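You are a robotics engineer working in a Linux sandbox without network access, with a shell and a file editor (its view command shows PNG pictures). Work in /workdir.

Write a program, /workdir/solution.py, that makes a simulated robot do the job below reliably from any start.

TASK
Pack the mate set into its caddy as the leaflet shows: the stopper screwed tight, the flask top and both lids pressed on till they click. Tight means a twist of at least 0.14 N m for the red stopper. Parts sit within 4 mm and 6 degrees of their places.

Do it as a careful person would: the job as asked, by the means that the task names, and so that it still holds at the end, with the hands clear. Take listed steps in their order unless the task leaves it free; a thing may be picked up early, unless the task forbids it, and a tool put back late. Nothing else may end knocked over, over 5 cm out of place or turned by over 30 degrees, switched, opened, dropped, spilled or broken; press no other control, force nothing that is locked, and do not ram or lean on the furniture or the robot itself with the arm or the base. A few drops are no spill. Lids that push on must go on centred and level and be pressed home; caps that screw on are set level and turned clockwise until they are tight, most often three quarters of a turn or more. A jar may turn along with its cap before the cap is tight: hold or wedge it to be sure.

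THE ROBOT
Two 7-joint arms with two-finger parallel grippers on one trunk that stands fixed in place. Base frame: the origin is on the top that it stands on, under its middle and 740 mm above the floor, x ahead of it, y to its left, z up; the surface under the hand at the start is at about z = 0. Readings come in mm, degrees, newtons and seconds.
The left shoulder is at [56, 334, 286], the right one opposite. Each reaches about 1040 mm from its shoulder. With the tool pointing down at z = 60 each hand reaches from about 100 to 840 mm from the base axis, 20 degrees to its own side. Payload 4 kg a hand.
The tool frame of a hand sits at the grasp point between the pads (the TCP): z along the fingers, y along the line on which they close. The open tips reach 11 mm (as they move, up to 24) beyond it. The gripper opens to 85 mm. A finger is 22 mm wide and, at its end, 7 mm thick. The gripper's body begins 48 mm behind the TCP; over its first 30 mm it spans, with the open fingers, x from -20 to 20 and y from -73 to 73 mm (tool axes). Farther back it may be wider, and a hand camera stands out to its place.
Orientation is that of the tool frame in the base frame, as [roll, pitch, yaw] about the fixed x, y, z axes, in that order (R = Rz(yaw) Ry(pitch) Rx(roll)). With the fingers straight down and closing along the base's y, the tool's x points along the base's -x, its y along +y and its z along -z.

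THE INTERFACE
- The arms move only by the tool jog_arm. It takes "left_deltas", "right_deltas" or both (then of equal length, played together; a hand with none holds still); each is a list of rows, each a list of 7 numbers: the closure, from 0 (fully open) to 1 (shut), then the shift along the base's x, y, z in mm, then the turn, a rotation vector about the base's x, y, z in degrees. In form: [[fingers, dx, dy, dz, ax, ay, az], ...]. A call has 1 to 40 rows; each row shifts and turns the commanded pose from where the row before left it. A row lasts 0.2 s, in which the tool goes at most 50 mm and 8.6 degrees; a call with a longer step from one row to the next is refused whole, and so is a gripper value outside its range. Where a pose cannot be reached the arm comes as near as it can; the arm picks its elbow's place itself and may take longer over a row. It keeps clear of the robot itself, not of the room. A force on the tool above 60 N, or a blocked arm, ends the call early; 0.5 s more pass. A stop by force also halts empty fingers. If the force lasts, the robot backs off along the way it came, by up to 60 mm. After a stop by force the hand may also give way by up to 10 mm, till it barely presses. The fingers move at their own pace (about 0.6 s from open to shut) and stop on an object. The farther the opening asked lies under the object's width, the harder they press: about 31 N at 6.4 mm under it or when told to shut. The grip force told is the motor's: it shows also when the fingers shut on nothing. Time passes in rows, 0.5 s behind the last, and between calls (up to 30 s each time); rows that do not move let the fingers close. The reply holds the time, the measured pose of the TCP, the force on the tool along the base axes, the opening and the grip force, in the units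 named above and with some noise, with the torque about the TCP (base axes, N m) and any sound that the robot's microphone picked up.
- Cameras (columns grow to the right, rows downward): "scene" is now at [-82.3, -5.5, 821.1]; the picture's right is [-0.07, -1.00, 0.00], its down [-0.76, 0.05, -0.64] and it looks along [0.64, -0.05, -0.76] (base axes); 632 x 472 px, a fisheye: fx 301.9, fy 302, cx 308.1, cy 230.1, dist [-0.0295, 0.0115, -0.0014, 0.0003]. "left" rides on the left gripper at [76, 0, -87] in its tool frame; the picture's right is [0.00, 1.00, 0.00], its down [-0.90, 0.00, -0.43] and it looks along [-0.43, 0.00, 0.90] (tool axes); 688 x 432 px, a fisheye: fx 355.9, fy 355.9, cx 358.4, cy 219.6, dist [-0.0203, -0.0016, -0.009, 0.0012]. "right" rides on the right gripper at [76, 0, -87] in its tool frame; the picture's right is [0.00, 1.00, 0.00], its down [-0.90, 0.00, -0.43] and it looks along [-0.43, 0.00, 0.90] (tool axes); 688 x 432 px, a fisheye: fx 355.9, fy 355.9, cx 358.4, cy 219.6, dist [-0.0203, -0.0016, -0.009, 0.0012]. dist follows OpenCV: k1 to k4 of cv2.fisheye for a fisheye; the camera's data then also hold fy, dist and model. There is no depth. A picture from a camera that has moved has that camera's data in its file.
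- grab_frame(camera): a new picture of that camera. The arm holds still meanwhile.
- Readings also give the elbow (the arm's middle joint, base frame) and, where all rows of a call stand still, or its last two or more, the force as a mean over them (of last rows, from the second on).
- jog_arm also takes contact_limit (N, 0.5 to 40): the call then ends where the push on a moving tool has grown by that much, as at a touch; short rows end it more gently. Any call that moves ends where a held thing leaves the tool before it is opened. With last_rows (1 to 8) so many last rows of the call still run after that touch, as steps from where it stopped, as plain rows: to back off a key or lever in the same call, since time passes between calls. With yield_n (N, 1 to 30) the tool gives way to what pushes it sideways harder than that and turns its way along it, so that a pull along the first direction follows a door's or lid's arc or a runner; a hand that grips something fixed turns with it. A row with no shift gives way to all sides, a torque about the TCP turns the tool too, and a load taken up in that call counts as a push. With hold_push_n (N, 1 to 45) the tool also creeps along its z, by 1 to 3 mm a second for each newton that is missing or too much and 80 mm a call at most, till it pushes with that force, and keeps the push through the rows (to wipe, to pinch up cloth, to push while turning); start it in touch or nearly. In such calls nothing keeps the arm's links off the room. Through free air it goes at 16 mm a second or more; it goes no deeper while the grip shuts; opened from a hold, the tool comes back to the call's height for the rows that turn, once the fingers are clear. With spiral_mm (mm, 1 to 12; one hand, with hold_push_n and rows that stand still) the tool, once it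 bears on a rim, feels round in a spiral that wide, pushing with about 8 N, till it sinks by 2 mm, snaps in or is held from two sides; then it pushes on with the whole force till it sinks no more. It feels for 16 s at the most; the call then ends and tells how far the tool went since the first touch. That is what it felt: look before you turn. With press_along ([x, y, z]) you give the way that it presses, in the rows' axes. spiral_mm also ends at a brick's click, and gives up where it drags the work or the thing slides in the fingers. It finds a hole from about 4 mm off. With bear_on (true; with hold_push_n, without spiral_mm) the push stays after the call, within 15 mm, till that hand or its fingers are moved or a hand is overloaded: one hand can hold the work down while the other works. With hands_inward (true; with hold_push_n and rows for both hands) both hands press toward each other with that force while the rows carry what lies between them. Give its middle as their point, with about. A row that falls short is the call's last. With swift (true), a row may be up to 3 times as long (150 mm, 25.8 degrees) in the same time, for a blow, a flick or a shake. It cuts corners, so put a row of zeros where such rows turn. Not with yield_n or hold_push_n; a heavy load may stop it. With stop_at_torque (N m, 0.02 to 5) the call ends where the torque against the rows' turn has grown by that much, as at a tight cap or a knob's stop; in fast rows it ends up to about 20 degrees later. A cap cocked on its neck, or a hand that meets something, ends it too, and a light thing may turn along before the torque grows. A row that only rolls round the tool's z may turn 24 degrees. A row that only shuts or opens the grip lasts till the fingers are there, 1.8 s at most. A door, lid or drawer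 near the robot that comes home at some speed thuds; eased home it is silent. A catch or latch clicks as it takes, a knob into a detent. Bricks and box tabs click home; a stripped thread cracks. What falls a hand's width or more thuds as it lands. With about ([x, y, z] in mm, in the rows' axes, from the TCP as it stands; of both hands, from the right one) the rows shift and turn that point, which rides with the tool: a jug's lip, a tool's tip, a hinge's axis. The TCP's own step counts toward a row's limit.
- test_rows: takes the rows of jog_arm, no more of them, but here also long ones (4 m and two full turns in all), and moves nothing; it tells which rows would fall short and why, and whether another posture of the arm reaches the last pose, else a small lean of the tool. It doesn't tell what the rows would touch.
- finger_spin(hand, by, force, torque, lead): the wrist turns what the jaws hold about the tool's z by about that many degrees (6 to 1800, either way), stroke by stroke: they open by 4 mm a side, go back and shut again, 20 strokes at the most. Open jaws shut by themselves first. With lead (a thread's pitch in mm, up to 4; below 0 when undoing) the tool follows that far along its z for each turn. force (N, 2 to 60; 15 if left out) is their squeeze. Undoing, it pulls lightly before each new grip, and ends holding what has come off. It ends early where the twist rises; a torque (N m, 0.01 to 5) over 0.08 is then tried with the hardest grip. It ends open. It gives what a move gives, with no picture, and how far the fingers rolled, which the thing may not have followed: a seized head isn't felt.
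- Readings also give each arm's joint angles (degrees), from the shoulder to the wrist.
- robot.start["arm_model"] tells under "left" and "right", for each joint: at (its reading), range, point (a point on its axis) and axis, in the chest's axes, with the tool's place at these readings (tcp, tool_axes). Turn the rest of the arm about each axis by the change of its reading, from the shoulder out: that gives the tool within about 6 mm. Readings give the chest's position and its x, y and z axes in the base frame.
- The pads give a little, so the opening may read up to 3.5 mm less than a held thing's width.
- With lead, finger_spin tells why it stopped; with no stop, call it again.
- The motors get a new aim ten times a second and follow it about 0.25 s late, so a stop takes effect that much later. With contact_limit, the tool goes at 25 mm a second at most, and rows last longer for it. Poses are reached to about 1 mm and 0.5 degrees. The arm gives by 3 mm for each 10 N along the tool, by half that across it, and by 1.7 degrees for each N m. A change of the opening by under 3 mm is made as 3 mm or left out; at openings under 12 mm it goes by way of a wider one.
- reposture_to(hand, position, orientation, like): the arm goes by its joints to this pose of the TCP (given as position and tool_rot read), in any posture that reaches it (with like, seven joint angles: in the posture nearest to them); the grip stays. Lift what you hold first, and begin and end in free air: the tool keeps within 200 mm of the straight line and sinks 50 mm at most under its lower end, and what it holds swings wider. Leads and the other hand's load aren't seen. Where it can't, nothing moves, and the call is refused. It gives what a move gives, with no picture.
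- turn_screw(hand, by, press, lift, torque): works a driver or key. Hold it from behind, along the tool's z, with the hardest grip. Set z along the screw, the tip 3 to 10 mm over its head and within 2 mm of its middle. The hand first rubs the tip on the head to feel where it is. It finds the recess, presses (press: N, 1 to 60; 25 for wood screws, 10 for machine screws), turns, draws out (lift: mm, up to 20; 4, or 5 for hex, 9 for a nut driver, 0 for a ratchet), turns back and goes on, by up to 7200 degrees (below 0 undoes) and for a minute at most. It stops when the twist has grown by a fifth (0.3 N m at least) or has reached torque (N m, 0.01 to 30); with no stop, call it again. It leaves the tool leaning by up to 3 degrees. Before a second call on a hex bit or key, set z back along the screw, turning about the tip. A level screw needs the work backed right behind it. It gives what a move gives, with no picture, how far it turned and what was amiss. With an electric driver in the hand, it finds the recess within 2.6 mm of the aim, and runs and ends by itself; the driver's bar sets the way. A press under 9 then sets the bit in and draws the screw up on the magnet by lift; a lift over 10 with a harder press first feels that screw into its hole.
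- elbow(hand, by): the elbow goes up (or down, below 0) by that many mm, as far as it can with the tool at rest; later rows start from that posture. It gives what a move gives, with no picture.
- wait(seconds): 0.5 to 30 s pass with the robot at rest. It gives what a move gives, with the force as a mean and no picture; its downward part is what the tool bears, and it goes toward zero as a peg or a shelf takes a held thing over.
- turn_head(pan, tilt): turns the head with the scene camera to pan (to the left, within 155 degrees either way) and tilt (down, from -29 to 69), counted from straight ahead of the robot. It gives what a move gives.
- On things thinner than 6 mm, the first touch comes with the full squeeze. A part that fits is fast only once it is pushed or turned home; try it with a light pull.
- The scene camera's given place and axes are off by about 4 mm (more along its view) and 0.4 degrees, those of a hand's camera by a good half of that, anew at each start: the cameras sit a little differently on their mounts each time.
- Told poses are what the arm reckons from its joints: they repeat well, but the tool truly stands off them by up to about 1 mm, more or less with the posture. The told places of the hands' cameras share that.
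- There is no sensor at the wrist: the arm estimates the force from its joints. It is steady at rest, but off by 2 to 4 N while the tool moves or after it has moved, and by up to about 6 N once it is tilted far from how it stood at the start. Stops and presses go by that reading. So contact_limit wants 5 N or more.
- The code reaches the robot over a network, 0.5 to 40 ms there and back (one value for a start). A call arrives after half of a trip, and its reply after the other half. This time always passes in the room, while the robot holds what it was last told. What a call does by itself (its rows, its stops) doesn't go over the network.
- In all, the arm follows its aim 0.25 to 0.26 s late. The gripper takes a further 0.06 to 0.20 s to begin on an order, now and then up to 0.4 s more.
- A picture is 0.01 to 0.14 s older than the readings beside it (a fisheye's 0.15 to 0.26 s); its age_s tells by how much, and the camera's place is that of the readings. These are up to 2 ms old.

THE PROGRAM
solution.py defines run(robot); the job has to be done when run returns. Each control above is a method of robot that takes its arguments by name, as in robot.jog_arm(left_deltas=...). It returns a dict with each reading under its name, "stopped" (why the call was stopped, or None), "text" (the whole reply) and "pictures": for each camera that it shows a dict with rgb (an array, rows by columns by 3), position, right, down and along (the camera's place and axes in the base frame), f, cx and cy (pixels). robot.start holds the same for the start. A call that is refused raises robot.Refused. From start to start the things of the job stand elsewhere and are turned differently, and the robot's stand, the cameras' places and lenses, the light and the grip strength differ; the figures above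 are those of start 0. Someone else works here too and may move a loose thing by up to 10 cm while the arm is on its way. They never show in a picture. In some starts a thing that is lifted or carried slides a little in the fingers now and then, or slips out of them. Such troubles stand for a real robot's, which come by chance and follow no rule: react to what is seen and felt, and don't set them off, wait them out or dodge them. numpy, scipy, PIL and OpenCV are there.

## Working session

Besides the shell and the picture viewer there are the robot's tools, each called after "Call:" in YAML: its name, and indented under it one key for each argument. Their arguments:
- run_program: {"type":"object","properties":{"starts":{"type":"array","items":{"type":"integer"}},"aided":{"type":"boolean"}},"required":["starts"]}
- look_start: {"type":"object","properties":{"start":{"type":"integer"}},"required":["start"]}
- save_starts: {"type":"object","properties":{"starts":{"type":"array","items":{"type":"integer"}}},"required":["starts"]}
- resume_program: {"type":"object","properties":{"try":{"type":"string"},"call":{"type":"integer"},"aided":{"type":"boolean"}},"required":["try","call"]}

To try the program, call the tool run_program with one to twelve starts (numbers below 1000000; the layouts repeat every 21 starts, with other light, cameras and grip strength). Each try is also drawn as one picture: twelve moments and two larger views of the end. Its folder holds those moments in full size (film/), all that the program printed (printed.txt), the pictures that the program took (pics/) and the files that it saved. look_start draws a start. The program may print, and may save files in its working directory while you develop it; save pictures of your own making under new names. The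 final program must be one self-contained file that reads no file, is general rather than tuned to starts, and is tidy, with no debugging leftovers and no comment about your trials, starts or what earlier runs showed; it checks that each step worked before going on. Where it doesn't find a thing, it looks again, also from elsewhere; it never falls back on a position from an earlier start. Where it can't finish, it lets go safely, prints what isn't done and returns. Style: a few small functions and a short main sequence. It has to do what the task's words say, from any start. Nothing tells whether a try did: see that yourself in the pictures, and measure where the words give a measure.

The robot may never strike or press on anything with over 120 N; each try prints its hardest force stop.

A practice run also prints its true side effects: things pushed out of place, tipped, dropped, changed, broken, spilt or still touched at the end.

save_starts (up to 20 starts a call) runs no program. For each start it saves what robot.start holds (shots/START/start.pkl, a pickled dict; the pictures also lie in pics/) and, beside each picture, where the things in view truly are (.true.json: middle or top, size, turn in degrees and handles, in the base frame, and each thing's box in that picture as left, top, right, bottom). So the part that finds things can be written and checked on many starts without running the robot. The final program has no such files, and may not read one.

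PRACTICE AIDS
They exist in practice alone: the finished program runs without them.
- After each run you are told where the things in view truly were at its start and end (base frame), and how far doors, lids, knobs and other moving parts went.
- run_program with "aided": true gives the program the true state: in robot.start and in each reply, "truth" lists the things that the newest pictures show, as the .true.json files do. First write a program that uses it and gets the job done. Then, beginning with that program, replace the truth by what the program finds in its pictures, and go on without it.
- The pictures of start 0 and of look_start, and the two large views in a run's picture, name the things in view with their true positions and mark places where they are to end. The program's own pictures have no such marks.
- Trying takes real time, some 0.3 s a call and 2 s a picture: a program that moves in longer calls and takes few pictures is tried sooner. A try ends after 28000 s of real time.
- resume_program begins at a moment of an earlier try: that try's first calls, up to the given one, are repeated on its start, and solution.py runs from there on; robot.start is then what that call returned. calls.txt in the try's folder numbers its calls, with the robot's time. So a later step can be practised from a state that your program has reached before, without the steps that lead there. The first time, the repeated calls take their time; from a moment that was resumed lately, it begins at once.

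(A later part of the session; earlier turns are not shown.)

```bash
cd /workdir; cat src/a_geom.py src/b_arm.py src/d_parts.py
```

```text
from collections import Counter, namedtuple
from contextlib import suppress
from functools import cached_property
from itertools import combinations, product

import cv2
import numpy as np
from scipy.sparse.csgraph import dijkstra
from scipy.spatial import cKDTree
from scipy.spatial.transform import Rotation

UP = np.array([0.0, 0.0, 1.0])


# ---------------------------------------------------------------- geometry (mm, degrees, 4 x 4 poses)

def norm(v):
    return np.linalg.norm(v, axis=-1)


def unit(v):
    return v / np.maximum(norm(v), 1e-9)[..., None]


def angle(a, b):
    return np.degrees(np.arccos(np.clip((unit(a) * unit(b)).sum(-1), -1, 1)))


def pose(position=(0, 0, 0), axes=np.eye(3)):
    position = np.asarray(position, float)
    out = np.zeros(np.broadcast_shapes(position.shape[:-1], axes.shape[:-2]) + (4, 4))
    out[..., :3, :3], out[..., :3, 3], out[..., 3, 3] = axes, position, 1
    return out


def turn(axis, degrees):
    """Poses that turn about the x, y or z axis (0, 1, 2)."""
    a, i, j = np.radians(degrees), (axis + 1) % 3, (axis + 2) % 3
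    out = np.zeros(np.shape(a) + (4, 4)) + np.eye(4)
    out[..., i, i] = out[..., j, j] = np.cos(a)
    out[..., j, i], out[..., i, j] = np.sin(a), -np.sin(a)
    return out


def upright(position, axis=UP):
    """The pose at a position whose z lies along an axis, by the shortest turn."""
    axis = unit(np.asarray(axis, float))
    heading = np.degrees(np.arctan2(axis[..., 1], axis[..., 0]))
    return pose(position) @ turn(2, heading) @ turn(1, angle(axis, UP)) @ turn(2, -heading)


def apply(poses, points):
    return np.asarray(points, float) @ np.swapaxes(poses[..., :3, :3], -1, -2) + poses[..., None, :3, 3]


def shifted(poses, by):
    return pose(by) @ poses


def about(pivot, motion):
    """The same motion, with its turn made about a point."""
    return pose(pivot) @ motion @ pose(-pivot)


def step_between(a, b):
    """The shift and the rotation vector that lead from one pose to another."""
    return np.r_[b[:3, 3] - a[:3, 3], Rotation.from_matrix(b[:3, :3] @ a[:3, :3].T).as_rotvec(degrees=True)]


def grid(*ranges):
    return [a.ravel() for a in np.meshgrid(*ranges, indexing="ij")]


class Solid:
    """A box (three half sizes) or a cylinder (radius, half height) around a pose."""

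    def __init__(self, place, half, margin=0.0):
        self.place, self.half, self.margin = place, np.array(half, float), margin

    def distance(self, points):
        local = np.abs((points - self.place[:3, 3]) @ self.place[:3, :3])
        sides = [local[..., 0], local[..., 1]] if len(self.half) == 3 else [np.hypot(local[..., 0], local[..., 1])]
        gaps = [side - half for side, half in zip(sides + [local[..., 2]], self.half)]
        outside = np.sqrt(sum(np.maximum(gap, 0) ** 2 for gap in gaps))
        return outside + np.minimum(np.maximum.reduce(gaps), 0) - self.margin


def rod(a, b, radius, margin=0.0):
    a, b = np.asarray(a, float), np.asarray(b, float)
    return Solid(upright((a + b) / 2, b - a), (radius, norm(b - a) / 2), margin)


def clearance(centres, radii, solids, table=0.0):
    """The least gap between each set of balls and the solids or the table; exact up to 60 mm."""
    flat = centres.reshape(-1, 3)
    gaps, squares, widest = flat[:, 2] - table, (flat * flat).sum(1), np.max(radii)
    for solid in solids:
        middle = solid.place[:3, 3]
        near = squares - flat @ (2 * middle) < (norm(solid.half) + solid.margin + widest + 60) ** 2 - middle @ middle
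        gaps[near] = np.minimum(gaps[near], solid.distance(flat[near]))
    return (gaps.reshape(centres.shape[:-1]) - radii).min(-1)


def shortfall(have, want):
    return np.maximum(0, want - have)


# ---------------------------------------------------------------- the arm's shape and reach

OPEN = 85.0
CAMERA = pose((76, 0, -87), np.array([[0, 1, 0], [-0.9026, 0, -0.4305], [-0.4305, 0, 0.9026]]).T)
TWISTS = np.array([0.0, -25, 25, -50, 50, -80, 80])


def tip_reach(width):
    """How far the finger tips stand beyond the TCP at an opening."""
    return np.sqrt(57.15 ** 2 - (width / 2 - 5) ** 2) - 32.1


def hand_balls(width):
    """Balls (x, y, z, radius in the tool frame) that fill the gripper and its camera."""
    y, z = width / 2, tip_reach(width)
    knuckle = np.array([55 + 8 * min(1, width / 40), -63 - width * 0.28])
    half = [(x, y + 3.5, z - back, 3.5) for x in (-8, 0, 8) for back in (3, 10, 18, 26, 34)]
    half += [(x, y + 8, z - back, 5) for x in (-3, 3) for back in (11, 20, 30)]
    half += [(x, y + out, z - back, 8) for x in (-7, 7) for out, back in ((8, 44), (23, 50))]
    half += [(x, *(knuckle * t + (1 - t) * np.array([y + 24, z - 50])), 9) for x in (-6, 6) for t in (0.35, 0.7, 1)]
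    half += [(x, 8 + y / 2, -60, 11) for x in (-9, 9)] + [(0, 24, -82, 21), (0, 45, -82, 14)]
    half += [(-44, 9, -94, 15), (-44, 9, -112, 15), (80, 8, -100, 19), (62, 30, -152, 20)]
    middle = [(-8, 0, -60, 12), (8, 0, -60, 12), (0, 0, -118, 38), (0, 0, -145, 42)]
    middle += [(50, 0, -113, 12), (62, 0, -152, 20)]
    return np.array(half + [(x, -y, z, r) for x, y, z, r in half] + middle)


def wrap(degrees):
    return (degrees + 180) % 360 - 180


class Linkage:
    """An arm whose joints, when all read zero, turn about z, y, z, y, z, y and z."""

    def __init__(self, start, side):
        model, chest = start["arm_model"][side], pose(start["chest position"], np.array(start["chest axes"]).T)
        self.low, self.high = np.array(model["range"]).T
        points, axes, back = [], [], chest
        for point, axis, reading in zip(model["point"], unit(np.array(model["axis"])), model["at"]):
            points.append(apply(back, [point])[0])
            axes.append(back[:3, :3] @ axis)
            undo = Rotation.from_rotvec(-reading * axis, degrees=True).as_matrix()
            back = back @ pose(point, undo) @ pose(-np.array(point))
        tool = back @ pose(model["tcp"], np.array(model["tool_axes"]).T)
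        self.signs = np.sign(np.sum(axes, 1))
        self.shoulder = np.r_[points[0][:2], points[1][2]]
        self.links = np.diff([self.shoulder, points[2], points[3], points[5]], axis=0)
        self.tool = pose(tool[:3, 3] - points[5], np.round(tool[:3, :3]))

    def frames(self, joints):
        """The elbow's and the wrist's place and the tool's pose."""
        a = np.moveaxis(joints * self.signs, -1, 0)
        upper = pose(self.shoulder) @ turn(2, a[0]) @ turn(1, a[1]) @ pose(self.links[0]) @ turn(2, a[2])
        elbow = upper @ pose(self.links[1])
        wrist = elbow @ turn(1, a[3]) @ pose(self.links[2])
        return elbow[..., :3, 3], wrist[..., :3, 3], wrist @ turn(2, a[4]) @ turn(1, a[5]) @ turn(2, a[6]) @ self.tool

    def solve(self, tools, twist):
        """Joint angles for tool poses, given joint 3 and with joint 6 above zero; NaN where there are none."""
        hand = tools @ np.linalg.inv(self.tool)
        goal, (first, second, third) = hand[..., :3, 3] - self.shoulder, self.links
        roll = turn(2, twist * self.signs[2])
        upper = first @ roll[..., :3, :3] + second
        with np.errstate(invalid="ignore"):
            span = (norm(goal) ** 2 - norm(upper) ** 2 - third @ third) / 2 - upper[..., 1] * third[1]
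            a4 = np.degrees(np.arctan2(upper[..., 0], upper[..., 2])
                            + np.arccos(span / third[2] / norm(upper[..., ::2])))
            arm = pose(first) @ roll @ pose(second) @ turn(1, a4) @ pose(third)
            tip = arm[..., :3, 3]
            a2 = np.degrees(np.arctan2(-tip[..., 0], tip[..., 2]) + np.arccos(goal[..., 2] / norm(tip[..., ::2])))
        arm = turn(1, a2) @ arm
        a1 = np.degrees(np.arctan2(goal[..., 1], goal[..., 0]) - np.arctan2(arm[..., 1, 3], arm[..., 0, 3]))
        rest = np.swapaxes((turn(2, a1) @ arm)[..., :3, :3], -1, -2) @ hand[..., :3, :3]
        a5 = np.degrees(np.arctan2(rest[..., 1, 2], rest[..., 0, 2]))
        a6 = np.degrees(np.arccos(np.clip(rest[..., 2, 2], -1, 1)))
        a7 = np.degrees(np.arctan2(rest[..., 2, 1], -rest[..., 2, 0]))
        return wrap(np.stack(np.broadcast_arrays(a1, a2, twist * self.signs[2], a4, a5, a6, a7), -1) * self.signs)

    def slack(self, joints):
        """Degrees left to the nearest joint limit; below zero where a posture can't be had."""
        return np.nan_to_num(np.minimum(joints - self.low, self.high - joints).min(-1), nan=-1.0)

    def limb_balls(self, joints):
        elbow, wrist, tool = self.frames(joints)
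        flange = tool[..., :3, 3] - 185 * tool[..., :3, 2]
        spans = [(self.shoulder, elbow, 8), (elbow, wrist, 7), (wrist, flange, 4)]
        centres = [a + (b - a) * step / n for a, b, n in spans for step in range(1, n + 1)]
        radii = np.array([54] * 6 + [62, 68, 58] + [48] * 4 + [50, 56, 52, 46, 44, 44], float)
        return np.stack(centres, -2), radii, tool


# ---------------------------------------------------------------- the things

PAINTS = {  # hue and saturation, each from and to
    "red": (-20, 11, 0.42, 1), "brown": (13, 27, 0.42, 0.85), "orange": (23, 34, 0.57, 1), "gold": (32, 47, 0.68, 1),
    "green": (64, 135, 0.39, 1), "blue": (170, 235, 0.17, 1), "table": (62, 130, 0.12, 0.3),
    "white": (-60, 55, 0, 0.22), "steel": (-60, 55, 0, 0.33)}
TABLE_COLOUR = np.array([0.935, 1, 0.79])
BOARD = 8.0


def layer(paint):
    """The number of a paint's layer in a view's maps."""
    return 8 + list(PAINTS).index(paint)


def circle(radius, spacing=2.5):
    """Points on a circle round the z axis, and their tangents."""
    a = np.linspace(0, 2 * np.pi, max(8, int(2 * np.pi * radius / spacing)), endpoint=False)
    return radius * np.c_[np.cos(a), np.sin(a), 0 * a], np.c_[-np.sin(a), np.cos(a), 0 * a]


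def polyline(corners, spacing):
    """Points along a line through corners, and their tangents."""
    corners = np.array(corners, float)
    sides = [np.linspace(a, b, int(norm(b - a) / spacing))[1:-1] for a, b in zip(corners, corners[1:])]
    return np.vstack(sides), unit(np.vstack([np.gradient(side, axis=0) for side in sides]))


def joined(pieces):
    return tuple(np.concatenate(column) for column in zip(*pieces))


def evenly(count, *columns):
    """So many rows of the columns, spread evenly."""
    return [column[np.linspace(0, len(column) - 1, count).round().astype(int)] for column in columns]


class Thing:
    """Something on the table. Its key is a point within its main paint; a plain one shows no other paint."""

    place, lost, missed, packed, hunches = None, False, (), False, np.zeros((0, 4, 4))
    plain, thin, guesses = False, False, 5000

    @property
    def middle(self):
        return apply(self.place, [UP * self.height / 2])[0]

    def stances(self):
        """The ways in which it may rest, by the height of its key."""
        return [turn(2, np.arange(0, 360, 10))]

    def patterns(self, eyes):
        """For each eye: a turn that faces it, edge points, their tangents, painted spots, their paints,
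        and spots beside it."""
        edges, paints = evenly(150, *self.outline(None)), np.full(len(self.spots), layer(self.paint))
        return np.eye(4), *(column[None] for column in (*edges, self.spots, paints, self.beside))

    def likelihood(self, places, under):
        """How likely it is to rest in each of these places (0 to 1), with things up to so high under it."""
        return 1.0

    def hull(self):
        return apply(self.place, self.outline(None)[0])


class Caddy(Thing):
    HALF = np.array([148.0, 55.0, 23.0])
    POCKETS = {"flask": (-108, 8, 29.9), "green tin": (-36, 12, 26.9), "white tin": (30, 16, 22.8),
               "gourd": (102, 6, 34.2), "straw": (-2, -38, 6.8), "brush": (58, -38, 5.3)}
    name, paint, height, radius, key, plain = "caddy", "brown", 46.0, 55.0, UP * 46, True
    spots = np.stack(grid(np.linspace(-140, 140, 9), (-47, 0, 47), [46.0]), -1)
    beside = np.stack(grid((-175, 175), (-40, 0, 40), [23.0]), -1)

    def solids(self):
        return [Solid(self.place @ pose(UP * self.HALF[2]), self.HALF)]

    def hull(self):
        return np.r_[super().hull(), super().hull() * (1, 1, 0)]

    def outline(self, eye):
        pieces = [polyline(self.HALF * [(-1, -1, 0), (1, -1, 0), (1, 1, 0), (-1, 1, 0), (-1, -1, 0)], 4)]
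        pieces += [(circle(r)[0] + (x, y, 0), circle(r)[1]) for x, y, r in self.POCKETS.values()]
        points, tangents = joined(pieces)
        return points + UP * self.height, tangents


class Cloth(Thing):
    """A heap of cloth, known by the cells of the floor plan that it covers low down and high up."""

    name, paint, plain = "cloth", "blue", True

    def __init__(self, low=(), high=()):
        self.low, self.boxes, self.place = low, [], pose() if len(low) > 100 else None
        for cells, top, fringe in ((low, 45, 8), (high, 115, 28)):
            if len(cells) > 100:
                middle, size, heading = cv2.minAreaRect(np.float32(cells[:, :2]))
                self.boxes.append(Solid(pose((*middle, 0)) @ turn(2, heading), (*(np.array(size) / 2 - fringe), top)))

    def solids(self):
        return self.boxes

    def hull(self):
        return np.r_[self.low, self.low + UP * 40]


class Leaflet(Thing):
    """A board that leans back over its foot plate."""

    FACE = pose((0, -20, 132)) @ turn(0, 60)
    name, paint, height, radius, key, guesses = "leaflet", "white", 265.0, 100.0, np.array([0, 15.0, 195]), 16000
    spots = np.r_[apply(FACE, np.stack(grid(np.linspace(-200, 200, 7), (-40, 20, 80, 140), [0.0]), -1)),
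                  np.stack(grid(np.linspace(-195, 195, 5), [80], [2.0]), -1)]
    beside = np.stack(grid((-170, -60, 60, 170), [-125], [0.0]), -1)

    def solids(self):
        return [Solid(self.place @ self.FACE, (210, 153, 3), 3), Solid(self.place, (210, 96, 4), 3),
                Solid(self.place @ pose((0, 30, 50)), (135, 60, 50)),
                Solid(self.place @ pose((0, 40, 110)), (135, 35, 60))]

    def outline(self, eye):
        foot, top, back = ([(x, y, z) for x in (-210, 210)] for y, z in ((-96, 2), (56, 264), (96, 2)))
        return polyline([foot[0], foot[1], top[1], top[0], foot[0], back[0], back[1], foot[1]], 6)


class Part(Thing):
    """A round part, all told as (radius, height) from its foot: its profile, the circles that show on it and
    circles on which its paints lie, the main paint first. Its bands are the heights between which it may be held."""

    fallen, tips = 90, ()

    def __init__(self, name, key, bands, profile, rings, coats):
        self.name, self.key, self.bands, self.profile = name, UP * key, bands, np.array(profile, float)
        self.radius, self.height = self.profile.max(0)
        self.rings, self.coats, self.paint, self.thin = rings, coats, next(iter(coats)), bool(self.radius < 10)
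        eyes = apply(pose(UP * self.height / 2) @ turn(1, np.arange(5, 180, 10)), [UP * 400])[:, 0]
        looks = [evenly(48, *self.outline(eye)) + evenly(12, *self.painted(eye)) + evenly(10, self.around(eye))
                 for eye in eyes]
        self.templates = [np.array(column) for column in zip(*looks)]

    def radius_at(self, z):
        return np.interp(z, self.profile[:, 1], self.profile[:, 0], left=0, right=0)

    def solids(self, place=None):
        place = self.place if place is None else place
        radii, heights = self.profile.T
        wide = radii > 0.86 * self.radius
        spans = [(self.radius, heights[wide].min(), heights[wide].max()), (radii[~wide].max(initial=0), 0, self.height)]
        return [Solid(place @ pose(UP * (low + high) / 2), (r, (high - low) / 2)) for r, low, high in spans if r]

    def balls(self, place):
        heights = np.linspace(2, self.height - 2, 2 + int(self.height / 16))
        rims = [circle(max(r - 2, 0.1), 12)[0] + UP * z for z, r in zip(heights, self.radius_at(heights))]
        return np.c_[apply(place, np.vstack(rims)), np.full(sum(map(len, rims)), 2.0)]

    def gap(self, points):
        """How far points in its own frame lie outside it."""
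        corners = np.r_[[(0, 0)], self.profile, [(0, self.height)]]
        skin = np.vstack([np.linspace(a, b, 2 + int(norm(b - a))) for a, b in zip(corners, corners[1:])])
        flat = np.stack([norm(points[..., :2]), points[..., 2]], -1)
        return cKDTree(skin).query(flat)[0] * np.sign(flat[..., 0] - self.radius_at(flat[..., 1]) + 1e-6)

    def shows(self, points, eye):
        rays = points[:, None] + unit(eye - points)[:, None] * (1.5 * 1.3 ** np.arange(18))[:, None]
        return (norm(rays[..., :2]) >= self.radius_at(rays[..., 2]) - 0.3).all(1)

    def outline(self, eye):
        """The edge points that an eye sees, with their tangents; all in the part's own frame."""
        pieces = [(circle(r)[0] + UP * z, circle(r)[1]) for r, z in self.rings]
        radii, heights = self.profile.T
        slopes = np.diff(radii) / np.diff(heights)
        grazed = np.arccos(np.clip((radii[:-1] + slopes * (eye[2] - heights[:-1])) / max(norm(eye[:2]), 1e-6), -1, 1))
        for k, a in enumerate(grazed):
            corner = np.array([*self.profile[k], a])
            spans = [(corner, np.array([*self.profile[k + 1], a]))] if 0 < a < np.pi and abs(slopes[k]) < 2 else []
            if k and tuple(self.profile[k]) not in self.rings and abs(slopes[k - 1:k + 1]).max() < 2:
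                spans.append((corner, np.array([*self.profile[k], grazed[k - 1]])))
            for start, end in spans:
                count = int(round(norm((end - start) * (1, 1, radii[k])) / 2.2))
                shares = (np.arange(count)[:, None] + [[[0.5]], [[0.51]]]) / max(count, 1)
                r, z, off = (start + (end - start) * shares).T
                for a in np.arctan2(eye[1], eye[0]) + np.array([off, -off]):
                    points = np.stack([r * np.cos(a), r * np.sin(a), z], -1)
                    pieces.append((points[:, 0], unit(points[:, 1] - points[:, 0])))
        points, tangents = joined(pieces)
        return points[self.shows(points, eye)], tangents[self.shows(points, eye)]

    def painted(self, eye):
        """The painted spots that face an eye, and their paints."""
        rings = [(circle(r, 6)[0] + UP * z, paint) for paint, coat in self.coats.items() for r, z in coat]
        spots, paints = joined((ring, np.full(len(ring), layer(paint))) for ring, paint in rings)
        wall = norm(spots[:, :2]) > self.radius_at(spots[:, 2]) - 0.5
        rank = self.shows(spots, eye) * 1 + (~wall | (angle(spots * (1, 1, 0), eye) < 62))
        return spots[rank == rank.max()], paints[rank == rank.max()]

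    def around(self, eye):
        """Spots that an eye sees just beside the main paint."""
        ring = circle(self.radius + 7, 3)[0] + self.key
        sights = ring[:, None] + unit(eye - ring)[:, None] * np.arange(-150, 150, 2)[:, None]
        return ring[np.min([solid.distance(sights) for solid in self.solids(np.eye(4))], (0, 2)) > 4]

    def patterns(self, eyes):
        bins = np.minimum(angle(eyes - UP * self.height / 2, UP) // 10, 17).astype(int)
        return turn(2, np.degrees(np.arctan2(eyes[:, 1], eyes[:, 0]))), *(column[bins] for column in self.templates)

    def hull(self):
        return self.balls(self.place)[:, :3]

    def lowest(self, places):
        slants = np.stack([-norm(places[..., :2, 2]), places[..., 2, 2]], -1)
        return places[..., 2, 3] + (slants @ self.profile.T).min(-1)

    def likelihood(self, places, under):
        afloat = np.maximum(np.abs(self.lowest(places) - under / 2) - under / 2 - 1, 0)
        tilts, odds = ((4, 12), (1, 0.8)) if self.thin else ((22, 35, 60, 105, 120), (1, 0.9, 1, 1, 0.85))
        return np.interp(angle(places[..., :3, 2], UP), tilts, odds) / (1 + (afloat / 6) ** 2)

    def stances(self):
        headings = turn(2, np.arange(0, 360, 20 if self.height < 120 else 12))
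        ways = [turn(1, [0]), headings @ turn(1, self.fallen)] + ([turn(1, [180])] if self.height < 60 else [])
        return [shifted(way, UP * (BOARD / 2 - self.lowest(way[0]))) for way in ways]

    def askew(self, seat):
        """Poses in which it may get stuck at a seat."""
        shifts, axes = np.random.default_rng(0).normal(0, 1, (2, 4000, 3))
        return seat @ upright(UP * (self.height / 2 + 10) + 8 * shifts, UP + axes) @ pose(-UP * self.height / 2)


class Lid(Part):
    """A lid with a knob. Once fallen over it leans on the knob; from the tilts in tips it falls back upright."""

    fallen, tips, wall = 144, (35, 55), 3.0

    def __init__(self, paint, r):
        super().__init__(f"{paint} lid", 12, [(14, 26.5), (0, 13.75)],
                         [(r, 0), (r, 13.75), (8, 13.85), (8, 26), (6.7, 28)],
                         [(r, 0), (r - self.wall, 0), (r, 13.75), (6.7, 28)],
                         {paint: [(r - 7, 13.9), (r, 7), (r - 12, 0)], "brown": [(2, 28)]})


def make_parts():
    return [
        Lid("green", 27), Lid("white", 23),
        Part("flask", 75, [(40, 140)],
             [(27, 0), (29, 2), (29, 140), (25, 140.1), (25, 146.75), (19, 149), (19, 165)],
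             [(27, 0), (29, 140), (25, 146.75), (19, 165), (14.75, 165)],
             {"blue": [(29, z) for z in (12, 70, 128)], "white": [(19, 157)]}),
        Part("stopper", 21, [(13.6, 29)],
             [(12, 0), (14, 2), (14, 13.5), (17.7, 13.6), (17.7, 29)], [(12, 0), (17.7, 13.6), (17.7, 29)],
             {"red": [(17.7, 21), (11, 29)], "white": [(7, 0)]}),
        Part("flask top", 53, [(12, 49.5)],
             [(29, 0), (29, 49.75), (26, 53)], [(29, 0), (29, 49.75), (26, 53)],
             {"steel": [(29, 45), (19, 53), (8, 53)]}),
        Part("green tin", 45, [(30, 89.5)],
             [(25.25, 0), (26, 2.75), (26, 89.5), (23.5, 89.6), (23.5, 100)],
             [(25.25, 0), (26, 89.5), (23.5, 100)], {"green": [(26, z) for z in (12, 45, 78)]}),
        Part("white tin", 37, [(25, 74)],
             [(21, 0), (22, 2.5), (22, 74), (19.5, 74.1), (19.5, 85)], [(21, 0), (22, 74), (19, 85)],
             {"white": [(22, 12), (22, 38), (22, 64), (10, 85)]}),
        Part("gourd", 30, [(64, 78), (21, 35)],
             [(20, 0), (28.5, 8), (32, 17), (33.3, 28), (31.8, 40), (30, 52), (27, 64.25), (26.5, 78)],
             [(20, 0), (27, 64.25), (26.5, 78), (21.75, 78)], {"brown": [(32, 17), (31.8, 40), (30, 52)]}),
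        Part("straw", 123, [(114, 133)],
             [(6, 0), (6, 32.5), (3.5, 35.5), (3.5, 112), (5.7, 114), (5.7, 133), (3.5, 135), (3.5, 168)],
             [(6, 0), (5.7, 114), (5.7, 133), (3.5, 168)],
             {"gold": [(0.1, z) for z in (117, 121, 125, 147, 154, 161)]}),
        Part("brush", 130, [(114, 147)],
             [(4.5, 0), (4.5, 49.5), (1.5, 49.6), (1.5, 108), (5.75, 114), (5.75, 147.5), (4.5, 150)],
             [(4.5, 49.5), (4.5, 150)], {"orange": [(5.75, z) for z in (118, 130, 143)]}),
    ]
```

```bash
cd /workdir; cat src/e_vision.py src/f_search.py
```

```text
# ---------------------------------------------------------------- measuring by edges

def unblocked(local, balls):
    """Whether the sight from a camera to points passes some balls; all in the camera's frame."""
    balls = balls[balls[:, 2] > 0.3 * norm(balls[:, :3])]
    along = np.minimum(unit(local) @ balls[:, :3].T, norm(local)[..., None])
    return (norm(balls[:, :3]) ** 2 - along ** 2 > (balls[:, 3] + 2.5) ** 2).all(-1)


def softened(rgb):
    return cv2.GaussianBlur(cv2.cvtColor(rgb / np.float32(255), cv2.COLOR_RGB2Lab), (0, 0), 0.7)


class Balance:
    """Learns a camera's colour cast from the commonest colour on the table."""

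    CASTS = np.stack(np.meshgrid(*[np.linspace(-0.3, 0.3, 61)] * 2, indexing="ij"), -1)
    ODDS = np.exp(-(CASTS @ (1, -1) / 0.24) ** 2 - (CASTS @ (1, 1) / 0.12) ** 2)

    def __init__(self):
        self.counts = self.ODDS.copy()

    def gains(self, view, spots):
        """Takes in what a view shows at spots on the table, and gives the gains for red, green and blue."""
        spots = spots[view.sees(spots + UP * 3)]
        colours = view.sample(view.rgb, view.project(spots)) if len(spots) else np.zeros((0, 3))
        colours = colours[(colours.min(1) > 40) & (colours.max(1) < 250)] / TABLE_COLOUR
        self.counts += np.histogram2d(*np.log(colours[:, ::2] / colours[:, 1:2]).T, 61, [(-0.305, 0.305)] * 2)[0]
        red, blue = self.CASTS.reshape(-1, 2)[np.argmax(cv2.GaussianBlur(self.counts, (0, 0), 1.5) * self.ODDS)]
        return np.exp(np.float32([-red, 0, -blue]))


class View:
    """A fisheye picture, the poses of its camera and its hand, and the balls (x, y, z, radius) that block its sight."""

    def __init__(self, picture, place, balls, tool=None):
        self.place, self.tool, self.rgb, self.gains = place, tool, picture["rgb"], np.ones(3, np.float32)
        balls = np.c_[self.local(balls[:, :3]), balls[:, 3]]
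        self.blockers = balls[balls[:, 2] > 0.3 * norm(balls[:, :3])]
        self.focal, self.centre = np.array([picture["f"], picture["fy"]]), np.array([picture["cx"], picture["cy"]])
        self.bend = np.r_[picture["dist"][::-1], 1]
        self.grain = max(0.35, np.percentile(norm(np.diff(softened(self.rgb)[::3, 100:-100], axis=1)), 35))

    @cached_property
    def lab(self):
        return softened(self.rgb)

    def local(self, points):
        return (points - self.place[:3, 3]) @ self.place[:3, :3]

    def pixels(self, local):
        off = np.maximum(np.hypot(local[..., 0], local[..., 1]), 1e-6)
        theta = np.arctan2(off, local[..., 2])
        return self.centre + self.focal * local[..., :2] * (theta * np.polyval(self.bend, theta ** 2) / off)[..., None]

    def project(self, points):
        return self.pixels(self.local(points))

    def sees(self, points, solids=()):
        local = self.local(points)
        pixels, size = self.pixels(local), np.array(self.rgb.shape[1::-1])
        seen = (pixels > 4).all(-1) & (pixels < size - 5).all(-1) & (local[..., 2] > 0.56 * norm(local))
        rays = points[..., None, :] + unit(self.place[:3, 3] - points)[..., None, :] * np.arange(2.0, 300, 9)[:, None]
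        return seen & unblocked(local, self.blockers) & (clearance(rays, 0, solids, table=-100) > 1.5)

    @cached_property
    def maps(self):
        """Layers from 0 to 255: edges in eight directions, then each paint."""
        dx, dy = (cv2.Sobel(softened(self.rgb), -1, *way) / 4 for way in ((1, 0), (0, 1)))
        strong = np.maximum(np.sqrt((dx * dx + dy * dy).sum(-1)) / self.grain - 2, 0)
        normal = np.arctan2(2 * (dx * dy).sum(-1), (dx * dx - dy * dy).sum(-1))
        layers = []
        for a in np.arange(8, dtype=np.float32) * np.pi / 4:
            edge = cv2.dilate(strong / (strong + 10) * np.maximum(np.cos(normal - a), 0) ** 2, np.ones((3, 3)))
            layers.append(1.6 * cv2.GaussianBlur(edge, (0, 0), 1.2) - cv2.blur(edge, (21, 21)))
        colours = np.minimum(self.rgb * self.gains / self.gains.min() / 255, 1)
        hue, rich, _ = cv2.split(cv2.cvtColor(cv2.GaussianBlur(colours, (0, 0), 0.8), cv2.COLOR_RGB2HSV))
        for low, high, pale, deep in PAINTS.values():
            off_hue = np.radians(np.maximum(np.abs(wrap(hue - (low + high) / 2)) - (high - low) / 2, 0)) * rich
            layers.append(np.exp(-(off_hue ** 2 + (rich - np.clip(rich, pale, deep)) ** 2) / 0.045 ** 2))
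            layers[-1][(pale == 0) & (self.rgb.max(-1) > 249) & (rich > 0.1)] *= 0.4
        return np.array([np.uint8(255 * np.clip(layer, 0, 1)) for layer in layers])

    def mask(self, things):
        """Leaves the robot and these things out of a search."""
        self.free = np.zeros(self.rgb.shape[:2], np.uint8)
        cv2.circle(self.free, self.centre.astype(int).tolist(), int(self.focal[0] * 0.96), 1, -1)
        for *centre, radius in self.blockers:
            size = self.focal[0] * np.arcsin(min(1, (radius + 2.5) / norm(centre)))
            cv2.circle(self.free, self.pixels(np.array(centre)).astype(int).tolist(), int(size), 0, -1)
        for thing in things:
            local, cover = self.local(thing.hull()), np.zeros_like(self.free)
            if (local[:, 2] > 0).sum() > 2:
                cv2.fillConvexPoly(cover, cv2.convexHull(self.pixels(local[local[:, 2] > 0]).astype(np.int32)), 1)
            painted = not thing.plain or cv2.dilate(self.maps[layer(thing.paint)], np.ones((5, 5))) > 100
            self.free[(cover > 0) & painted] = 0
        self.free[[0, -1]] = self.free[:, [0, -1]] = 0

    def look_up(self, layers, pixels):
        """What the maps hold at pixels (0 to 1), and whether the sight is free there."""
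        columns, rows = np.moveaxis(np.clip(pixels + 0.5, 0, np.array(self.free.shape[::-1]) - 1).astype(int), -1, 0)
        free = self.free[rows, columns]
        return self.maps[layers, rows, columns] * free / 255, free

    def sample(self, image, pixels):
        flat = pixels.reshape(len(pixels), -1, 2).astype(np.float32)
        found = cv2.remap(image, flat, None, cv2.INTER_LINEAR, borderMode=cv2.BORDER_REPLICATE)
        return found.reshape(pixels.shape[:-1] + image.shape[2:])

    def edges_across(self, pixels, normals, reach):
        """The offsets along each normal at which there is an edge, and how sure each is (0 to 1)."""
        steps = np.arange(-reach - 1, reach + 1.1, 0.5)
        lines = pixels[:, None, None] + normals[:, None, None] * steps[:, None, None]
        lines = lines + (normals[:, ::-1] * (1, -1))[:, None, None] * np.array([-1.3, 0, 1.3])[:, None]
        colours = self.sample(self.lab, lines).mean(2)
        slope = norm(colours[:, 2:] - colours[:, :-2]) / self.grain
        before, at, after = slope[:, :-2], slope[:, 1:-1], slope[:, 2:]
        peak = (at >= before) & (at > after)
        offsets = steps[2:-2] + 0.25 * np.where(peak, (before - after) / np.minimum(before - 2 * at + after, -1e-6), 0)
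        strong = np.maximum(at - 1.2, 0)
        return offsets, peak * strong / (strong + 2.5)


def nudge(amounts):
    """The pose for a small shift (mm) and turn (degrees)."""
    return pose(amounts[..., :3]) @ turn(0, amounts[..., 3]) @ turn(1, amounts[..., 4]) @ turn(2, amounts[..., 5])


def fit(thing, place, views, give, solids=(), frame=None, mount_give=0.0):
    """Moves a thing's outline onto the edges in the views.

    give: how far it may shift and turn along the axes of frame (else the base's, at its middle);
    mount_give: the same for the camera. Gives the pose, the share of the outline that is met in the worst view,
    and the camera's correction.
    """
    frame = pose(apply(place, [UP * thing.height / 2])[0]) if frame is None else frame
    scale, inner = np.r_[give, np.zeros(6) + mount_give], np.linalg.inv(frame) @ place
    state, probes = np.zeros(12), np.r_[np.zeros((1, 12)), np.eye(12) * 0.01]
    widest = max(1.3 * max(give[:3]) * view.focal[0] / norm(view.local(frame[:3, 3])) for view in views)
    for blur in np.geomspace(np.clip(widest, 6, 20), 0.65, 14):
        amounts = (state + probes) * scale
        places, mounts = frame @ nudge(amounts[:, :6]) @ inner, nudge(amounts[:, 6:])
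        rows, misses, weights, shares = [np.eye(12)], [-state], [np.ones(12)], []
        for view in views:
            to_camera = np.linalg.inv(view.place @ mounts) @ places
            points, tangents = thing.outline(np.linalg.inv(to_camera[0])[:3, 3])
            seen = view.sees(apply(places[0], points), solids)
            if seen.sum() < 20:
                continue
            pixels = view.pixels(apply(to_camera, points[seen]))
            along = view.pixels(apply(to_camera[0], (points + tangents)[seen])) - pixels[0]
            normals, length = unit(along[:, ::-1] * (1, -1)), np.minimum(norm(along), 1.0)
            offsets, sure = view.edges_across(pixels[0], normals, int(2.5 * blur + 1))
            pull = sure * np.exp(-0.5 * (offsets / blur) ** 2)
            pick = np.arange(len(pull)), pull.argmax(1)
            rows.append(((pixels[1:] - pixels[0]) * normals).sum(-1).T / 0.01)
            misses.append(offsets[pick])
            weights.append(pull[pick] * length / (2 * blur) ** 2)
            shares.append(np.average(np.minimum(2 * pull[pick], 1), weights=length))
        rows, misses, weights = np.vstack(rows), np.concatenate(misses), np.concatenate(weights)
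        state += np.linalg.solve(rows.T * weights @ rows, rows.T @ (weights * misses))
    return frame @ nudge(state[:6] * scale[:6]) @ inner, min(shares, default=0.0), nudge(state[6:] * scale[6:])


# ---------------------------------------------------------------- searching

PITCH, TABLE = 6.0, (670, 400, 400)
FLOOR_PLAN = np.stack(np.meshgrid(np.arange(-240, 1200, PITCH), np.arange(-1100, 1100, PITCH), [0.0]), -1)[:, :, 0]


def paint_plan(paint, region, heights, views):
    """For each cell in a region of the floor plan, the share of the views that show a paint so high over it."""
    points, plan = (FLOOR_PLAN + np.multiply.outer(heights, UP))[region], np.zeros(region.shape)
    total, count = 0.0, 0.4
    for view in views:
        share, free = view.look_up(layer(paint), view.project(points))
        weight = free * np.minimum(1, 500 / norm(view.local(points))) ** 2
        total, count = total + share * weight, count + weight
    plan[region] = total / count
    return plan


def cells_at(points):
    """The columns and rows of the floor plan under points."""
    cells = np.round((points - FLOOR_PLAN[0, 0])[..., :2] / PITCH).astype(np.int32)
    return np.clip(cells, 0, np.array(FLOOR_PLAN.shape[1::-1]) - 1)


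def inset(cells):
    """How far each cell of the floor plan lies inside a patch of cells."""
    return cv2.distanceTransform(np.uint8(cells), cv2.DIST_L2, 3).clip(0, 100) * PITCH


def relief(things):
    """For each cell of the floor plan, the top of what a part could rest on there."""
    tops = np.full(FLOOR_PLAN.shape[:2], BOARD)
    hulls = [thing.hull() for thing in things if thing.plain or thing.packed]
    for hull in sorted(hulls, key=lambda hull: hull[:, 2].max()):
        cv2.fillConvexPoly(tops, cv2.convexHull(cells_at(hull)), hull[:, 2].max())
    return tops


def find_cloth(region, views):
    """The cloth is the one blue patch that is over twice as wide as the flask."""
    for view in views:
        view.mask([])
    plans = [paint_plan("blue", region, height, views) for height in (10, 65)]
    low, high = (np.uint8(plan > 0.55 * cv2.blur(plans[0], (13, 13)).max()) for plan in plans)
    near = inset(inset(cv2.medianBlur(low, 3)) < 58) < 105
    return Cloth(FLOOR_PLAN[near & (low > 0)], FLOOR_PLAN[near & (high > 0)])


def find_table(view):
    """The table's top as a box: the one of its size that covers most of its paint."""
    view.mask([])
    plan = paint_plan("table", np.ones(FLOOR_PLAN.shape[:2], bool), 0, [view])[::2, ::2] > 0.15
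    offsets = np.stack(np.meshgrid(*[np.arange(-66, 67) * 2 * PITCH] * 2, [0]), -1)[:, :, 0]
    fits = []
    for heading in range(0, 180, 2):
        shape = Solid(turn(2, heading), TABLE).distance(offsets) < 0
        cover = cv2.filter2D(plan * 1.0, -1, shape / shape.sum(), borderType=cv2.BORDER_CONSTANT)
        fits.append((cover.max(), heading, FLOOR_PLAN[::2, ::2].reshape(-1, 3)[cover.argmax()]))
    _, heading, middle = max(fits)
    return Solid(pose(middle) @ turn(2, heading), TABLE)


def evidence(thing, places, views):
    """How well edges and paints bear out a thing at each of the places (0 to 1)."""
    total, count = np.zeros((2, len(places))), np.full(len(places), 0.5)
    keys = apply(places, [thing.key])[:, 0]
    for view in views:
        seen = view.look_up(0, view.project(keys))[1] | (not isinstance(thing, Part)) > 0
        if not seen.any():
            continue
        to_camera = np.linalg.inv(view.place) @ places[seen]
        facing, points, tangents, spots, paints, beside = thing.patterns(np.linalg.inv(to_camera)[:, :3, 3])
        pixels, ahead, spots, beside = (view.pixels(apply(to_camera @ facing, some))
                                        for some in (points, points + tangents, spots, beside))
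        normals = np.arctan2(ahead[..., 0] - pixels[..., 0], pixels[..., 1] - ahead[..., 1])
        looks = [view.look_up(np.round(normals * 8 / np.pi).astype(int) % 8, pixels), view.look_up(paints, spots),
                 view.look_up(layer(thing.paint), beside)]
        inside, outside = (found.sum(1) / (free.sum(1) + 0.5) for found, free in looks[1:])
        met, free = (some.reshape(len(some), 6, -1).sum(2) for some in looks[0])
        edges = (np.sqrt(met * free).sum(1) / (free.sum(1) + 0.5)) ** 2
        weight = (looks[0][1].mean(1) * np.minimum(1, 500 / norm(view.local(keys[seen])))) ** 2
        total[:, seen] += weight * np.array([edges, inside - 0.7 * outside])
        count[seen] += weight
    edges, paint = total / count
    return np.sqrt((edges + 0.05) * np.maximum(paint + 0.3, 0.01) / 1.365)


def distinct(thing, places, scores, count, apart):
    """The best of the places, leaving out those that are like a better one."""
    ends = apply(places, [thing.key, (0, 0, 0), UP * thing.height, (100 * (not isinstance(thing, Part)), 0, 0)])
    left, kept = scores + 1e-6, []
    while len(kept) < count and left.max() > 0:
        kept.append(left.argmax())
        left[norm(ends - ends[kept[-1]]).max(1) < apart] = 0
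    return places[kept], scores[kept]


def score(thing, places, views, tops):
    """The evidence for places, weighed by how likely it is that the thing rests there."""
    columns, rows = cells_at(apply(places, [UP * thing.height / 2])[:, 0]).T
    found = np.concatenate([evidence(thing, some, views) for some in np.array_split(places, 1 + len(places) // 1500)])
    return found * thing.likelihood(places, cv2.dilate(tops, np.ones((9, 9)))[rows, columns])


def painted_places(thing, views, region, tops):
    """Poses in which a thing would rest with its key where the views show its paint."""
    for stances in thing.stances():
        keys, stride = apply(stances, [thing.key])[:, 0], 1 + int(thing.radius / 40)
        in_hole = thing.thin and len(stances) == 1
        rise = (tops - BOARD) * (not in_hole)
        plan = paint_plan(thing.paint, region, keys[0, 2] + rise, views)
        plan = cv2.GaussianBlur(plan, (0, 0), thing.radius / PITCH / 2.5)[::stride, ::stride].ravel()
        cells = (FLOOR_PLAN + np.multiply.outer(rise, UP))[::stride, ::stride].reshape(-1, 3)
        best = np.argsort(-plan)[:min(thing.guesses // len(stances), 1500, 1 + (plan > 0.35 * plan.max()).sum())]
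        yield shifted(stances, cells[best, None] - keys * (1, 1, 0)).reshape(-1, 4, 4)


def search(thing, views, region, known):
    """The likeliest places of a thing over a region of the floor plan, with their scores, the best first."""
    dice, tops = np.random.default_rng(0), relief(known if isinstance(thing, Part) else [])
    known = [other for other in known if not thing.thin or other.thin or isinstance(other, Leaflet)]
    for view in views:
        view.mask(known)
    hunches = thing.hunches[region[tuple(cells_at(thing.hunches[:, :3, 3]).T[::-1])]]
    places = np.concatenate([*painted_places(thing, views, region, tops), hunches]
                            + [[thing.place]] * (thing.place is not None))
    for view in views if len(hunches) else ():
        view.mask([other for other in known if not isinstance(other, Caddy)])
    places, scores = distinct(thing, places, score(thing, places, views, tops), 24, max(10, thing.radius / 2))
    stir = np.array([3, 3, 2.5, *[min(6, 400 / thing.height)] * 3] if isinstance(thing, Part) else [8, 8, 0, 0, 0, 3])
    for size in (1.5, 1.5, 1, 1, 0.7, 0.7, 0.5, 0.3):
        stirs = nudge(dice.normal(0, size, (len(places), 14, 6)) * stir)
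        tries = about(apply(places, [thing.key]), stirs) @ places[:, None]
        tries[:, 0] = places
        scores = score(thing, tries.reshape(-1, 4, 4), views, tops).reshape(len(places), -1)
        places, scores = tries[np.arange(len(places)), scores.argmax(1)], scores.max(1)
    return distinct(thing, places, scores, 4, max(25, thing.radius))
```

```bash
cd /workdir; cat src/g_motion.py
```

```text
# ---------------------------------------------------------------- moving an arm

POLE = [rod((0, 0, 0), (0, 0, 130), 50), rod((-15, 0, 100), (-40, 0, 760), 40), rod((-70, 0, 740), (-70, 0, 880), 80),
        Solid(pose((-300, 0, 450)), (280, 10, 450))]
REST = np.array([-60.0, -5, 0, 100, 0, 75])
LIMB_MARGIN, TRAVEL_MARGIN, LEAST_BEND = 12.0, 20.0, 14.0


class Setback(Exception):
    """A step didn't work, and may be tried afresh."""


def approach(heading, lean, roll, back):
    """Tool poses that point at the origin from so far back, leaning from upright towards a heading."""
    return turn(2, heading) @ turn(1, lean + 180) @ turn(2, roll) @ pose(-np.multiply.outer(back, UP))


def leg(a, b):
    """Postures close together from one to another."""
    return np.linspace(a, b, 3 + int(np.abs(b - a).sum() / 3))


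class Arm(Linkage):
    def __init__(self, cell, side):
        super().__init__(cell.robot.start, side)
        self.cell, self.side, self.mount, self.balance = cell, side, CAMERA, Balance()
        self.closure, self.load, self.grip, self.gripped, self.chances = 0.0, None, None, 0.0, 0

    def read(self, what):
        return np.array(self.cell.reply[f"{self.side}_{what}"], float)

    @property
    def joints(self):
        return self.read("joint angles")

    @property
    def at(self):
        return pose(self.read("position"), Rotation.from_euler("xyz", self.read("tool_rot"), degrees=True).as_matrix())

    @property
    def other(self):
        return next(arm for arm in self.cell.arms if arm is not self)

    def solids(self, joints=None):
        elbow, wrist, tool = self.frames(self.joints if joints is None else joints)
        return [rod(self.shoulder * (1, 1, 0), self.shoulder, 5, 55), rod(self.shoulder, elbow, 5, 70),
                rod(elbow, wrist, 5, 60), rod(wrist, apply(tool, [(0, 0, -150)])[0], 5, 45),
                Solid(tool @ pose((0, 0, -45)), (18, 68, 58), 5), Solid(tool @ pose((60, 0, -125)), (32, 44, 40), 8)]

    def balls(self):
        centres, radii, _ = self.limb_balls(self.joints)
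        hand, column = hand_balls(self.read("width")), np.linspace(self.shoulder * (1, 1, 0), self.shoulder, 6)
        return np.c_[np.r_[centres, column, apply(self.at, hand[:, :3])], np.r_[radii, [48] * 6, hand[:, 3]]]

    def limb_room(self, joints, solids):
        centres, radii, _ = self.limb_balls(joints)
        room = np.minimum(clearance(centres[..., 1:, :], radii[1:], solids),
                          clearance(centres[..., 12:, :], radii[12:], self.solids()[:1]))
        return np.minimum(room - LIMB_MARGIN, (centres[..., 0] + 260).min(-1))

    def hand_room(self, tools, balls, solids, table=0.0):
        return clearance(apply(tools, balls[:, :3]), balls[:, 3], solids + self.solids()[:1], table)

    def obstacles(self, *without):
        return self.cell.solids(*without) + POLE + self.other.solids()

    def room(self, joints):
        """The free air round the arm in each posture, and round its load even if that slides."""
        balls, solids, tools = hand_balls(self.read("width")), self.obstacles(), self.frames(joints)[2]
        room = np.minimum(self.limb_room(joints, solids) + LIMB_MARGIN / 2, self.hand_room(tools, balls, solids, BOARD))
        for holding in (tools, shifted(tools, -UP * 30)) if self.load else ():
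            room = np.minimum(room, self.hand_room(holding, self.load.balls(self.grip), solids, BOARD))
        return room

    def postures(self, paths, solids):
        """For each path of tool poses, the handiest posture at each of its poses, and a cost (inf: none)."""
        joints = self.solve(paths[:, None], TWISTS[:, None])
        slack, bent = self.slack(joints).min(-1), joints[..., 5].min(-1)
        smooth = np.abs(np.diff(joints, axis=-2, prepend=joints[..., :1, :])).max((-1, -2)) < 45
        usable = (slack > 6) & smooth & (bent > LEAST_BEND)
        room = np.full(slack.shape, -1.0)
        room[usable] = self.limb_room(joints[usable], solids).min(-1)
        effort = np.abs(joints[..., 0, :] - self.joints) @ (1, 1, 1, 1, 0.7, 0.7, 0.7)
        cost = (effort / 250 + np.abs(TWISTS) / 100 + shortfall(slack, 25) / 12 + shortfall(room, 35) / 15
                + shortfall(bent, 30) / 10 + shortfall(100, joints[..., 0, 0]) / 25)
        cost = np.where(room > 0, cost, np.inf)
        best = np.arange(len(paths)), cost.argmin(1)
        return joints[best], cost[best]

    def flaws(self, joints, ends):
        """A cost for each posture on a way between two ends: for passing close to things, and for tilting the load."""
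        joints = np.r_[ends, joints]
        tools, room = self.frames(joints)[2], self.room(joints)
        from_ends = norm(tools[:, None, :3, 3] - tools[:2, :3, 3])
        wanted = np.minimum(TRAVEL_MARGIN, (room[:2] - 1.5 + 0.15 * from_ends).min(1))
        tilts = angle((tools @ self.grip)[:, :3, 2], UP) if self.load else 0 * room
        oddness = np.c_[-joints[:, 1], -joints[:, 5], tools[:, 2, 3] / 10]
        usual = (oddness <= np.maximum((35, -LEAST_BEND, 60), oddness[:2].max(0) + 3)).all(1)
        cost = shortfall(room, wanted) + shortfall(tilts[:2].max() + 30, tilts) / 10
        return np.where(usual & (room >= np.minimum(wanted - 3, 8)), cost, np.inf)[2:]

    def overhead(self, ends):
        """Postures that hold the tool at various heights over the line between two ends."""
        plain = np.linspace(*ends, 5)
        tools = self.frames(plain)[2]
        chord = pose(np.linspace(tools[0, :3, 3], tools[-1, :3, 3], 5), tools[:, :3, :3])
        lifts = np.multiply.outer([0, 25, 50, 80, 120, 170, 230, 300], UP)
        found = self.solve(shifted(np.r_[tools, chord[1:-1]][:, None], lifts), np.r_[plain, plain[1:-1]][:, 2:3])
        return found[self.slack(found) > 3]

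    def explore(self, ends):
        """The postures of some way between two ends, found by growing a tree of free moves from each."""
        def grow(tree, target):
            branch = min(tree, key=lambda branch: norm(branch[-1] - target))
            line = leg(branch[-1], target)
            free = np.isfinite(np.r_[self.flaws(line, ends), np.inf]).argmin()
            if free == len(line) or free > 5:
                tree.append(branch + [line[-1 if free == len(line) else free - 3]])
            return free == len(line)

        dice, trees = np.random.default_rng(0), [[[end]] for end in ends]
        for _ in range(400):
            joints = trees[0][int(len(trees[0]) * dice.random() ** 0.5)][-1]
            stirs = dice.normal(0, 1, (20, 7)) * (70, 70, 70, 12, 12, 25, 15) * dice.uniform(0.3, 1.3)
            targets = self.solve(self.frames(joints)[2] @ nudge(stirs), joints[2] * 0.8 + stirs[:, 6])
            targets = targets[self.slack(targets) > 3]
            targets = targets[np.isfinite(self.flaws(targets, ends))]
            if len(targets):
                novelty = cKDTree([branch[-1] for branch in trees[0]]).query(targets)[0]
                grow(trees[0], targets[novelty.clip(0, 60).argmax()])
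            if grow(trees[1], trees[0][-1][-1]):
                return np.array(trees[0][-1] + trees[1][-1][:-1])
            trees.reverse()
        return ends

    def shortest(self, ends, stops):
        """The shortest way between two ends, by some of the stops, that runs well clear; None if none is found."""
        stops, checked = np.r_[ends, stops], set()
        spans, flaws = stops[:, None] - stops, self.flaws(stops, ends)
        efforts = 1.5 + np.abs(spans).max(-1) / 18 + (norm(spans) / 90) ** 2
        costs = efforts + np.maximum.outer(flaws, flaws)
        for _ in range(200):
            totals, onward = dijkstra(np.where(np.isfinite(costs), costs, 0), indices=1, return_predecessors=True)
            if not np.isfinite(totals[0]):
                break
            way = [0]
            while way[-1] != 1:
                way.append(onward[way[-1]])
            fresh = set(zip(way, way[1:])) - checked
            if not fresh:
                return stops[way]
            checked |= fresh
            for a, b in fresh:
                costs[a, b] = costs[b, a] = efforts[a, b] + self.flaws(leg(stops[a], stops[b]), ends).max()
        return None

    def route(self, goal):
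        ends = np.array([self.joints, goal])
        way = self.shortest(ends, self.overhead(ends))
        return self.shortest(ends, self.explore(ends)) if way is None else way

    def hop(self, joints, tool):
        """Goes to a nearby posture by the joints or, where the robot won't, by rows along the same curve."""
        try:
            self.do("reposture_to", hand=self.side, position=tool[:3, 3].tolist(), like=joints.tolist(),
                    orientation=Rotation.from_matrix(tool[:3, :3]).as_euler("xyz", degrees=True).tolist())
        except self.cell.robot.Refused:
            curve = np.r_[[self.at], self.frames(np.linspace(self.joints, joints, 36)[1:-1])[2], [tool]]
            self.jog([step_between(a, b) for a, b in zip(curve, curve[1:])] + [np.zeros(6)])
        if self.cell.reply["stopped"] or norm((self.at - tool)[:3, 3]) > 15 or np.abs(self.joints - joints).max() > 45:
            raise Setback(f"the {self.side} arm didn't get where it was sent")

    def travel(self, goal, tool=None):
        """Goes to a posture; False if there is no way."""
        way = self.route(goal)
        if way is None:
            return False
        stops = np.vstack([np.linspace(a, b, 2 + int(np.abs(b - a).max() / (50 if self.load else 70)))[1:]
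                           for a, b in zip(way, way[1:])])
        for stop in stops[:-1]:
            self.hop(stop, self.frames(stop)[2])
        self.hop(goal, self.frames(goal)[2] if tool is None else tool)
        return True

    def go(self, paths, costs, keep_off=()):
        """Goes to the start of the best of these paths, and tells which it is."""
        usable = np.flatnonzero(np.isfinite(costs))
        joints, effort = self.postures(paths[usable], self.obstacles() + list(keep_off))
        total = costs[usable] + effort
        total[np.isfinite(total)] += np.where(self.room(joints[np.isfinite(total), 0]) < 3, np.inf, 0)
        for _ in range(min(3, len(total))):
            best = total.argmin()
            if np.isfinite(total[best]) and self.travel(joints[best, 0], paths[usable[best], 0]):
                return usable[best]
            total += 4 * np.exp(-np.nan_to_num(norm(joints[:, 0] - joints[best, 0])) / 80)
            total[best] = np.inf
        raise Setback(f"the {self.side} arm finds no way")

    def park(self):
        if np.abs(self.joints[:6] - REST).max() > 12:
            self.travel(np.r_[REST, np.clip(self.joints[6], -150, 150)])

    def do(self, control, **arguments):
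        reply = self.cell.reply = getattr(self.cell.robot, control)(**arguments)
        self.cell.snapped |= "snap" in str(reply.get("heard"))
        if self.load and self.read("width") < self.gripped / 2:
            part, self.load = self.load, None
            part.place, part.lost = self.at @ self.grip, True
            raise Setback(f"the {part.name} slipped out of the fingers")
        return reply

    def jog(self, rows, **options):
        rows = [[self.closure, *map(float, row)] for row in rows]
        return self.do("jog_arm", **{f"{self.side}_deltas": rows}, **options)

    def slide(self, goal, step=20.0, **options):
        """Moves the tool straight to a pose."""
        whole = step_between(self.at, goal)
        count = int(min(38, 1 + max(norm(whole[:3]) / step, norm(whole[3:]) / 5)))
        return self.jog([whole / count] * count + [np.zeros(6)], **options)

    def feel(self, shift, force=8, step=4):
        """Moves the tool slowly until it touches; True if it did."""
        count = min(40, 1 + int(norm(shift) / step))
        return bool(self.jog([np.r_[shift / count, 0, 0, 0]] * count, contact_limit=force)["stopped"])

    def fingers(self, width):
        self.closure = float(np.clip(1 - width / OPEN, 0, 1))
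        return self.jog([np.zeros(6)] * 3)

    def look(self):
        self.do("wait", seconds=0.5)
        picture, self.cell.last = self.cell.robot.grab_frame(camera=self.side)["pictures"][self.side], self
        axes = Rotation.from_matrix(np.c_[picture["right"], picture["down"], picture["along"]]).as_matrix()
        tool = pose(self.read("position"), axes @ CAMERA[:3, :3].T)
        view = View(picture, tool @ self.mount, self.cell.robot_balls(), tool)
        view.gains = self.balance.gains(view, FLOOR_PLAN[self.cell.region()][::9])
        return view

    def look_at(self, target, distance, prefer, *without):
        """Looks at a point from a free spot about so far off; prefer gives a cost for camera poses."""
        heading, lean, roll, extra = grid(range(0, 360, 45), (3, 20, 35, 50), range(0, 360, 60), (0, 50, 120))
        tools = pose(target) @ approach(heading, lean, roll, distance + extra)
        cameras = tools @ self.mount
        sights = target + unit(cameras[:, None, :3, 3] - target) * np.arange(25, distance + 80, 12)[:, None]
        room = self.hand_room(tools, hand_balls(self.read("width")), self.obstacles(), BOARD)
        hidden = shortfall(clearance(sights, 0, self.obstacles(*without)), 15)
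        costs = extra / 70 + lean / 40 + hidden / 5 + prefer(cameras)
        self.go(tools[:, None], np.where(room > TRAVEL_MARGIN, costs, np.inf))
        return self.look()
```

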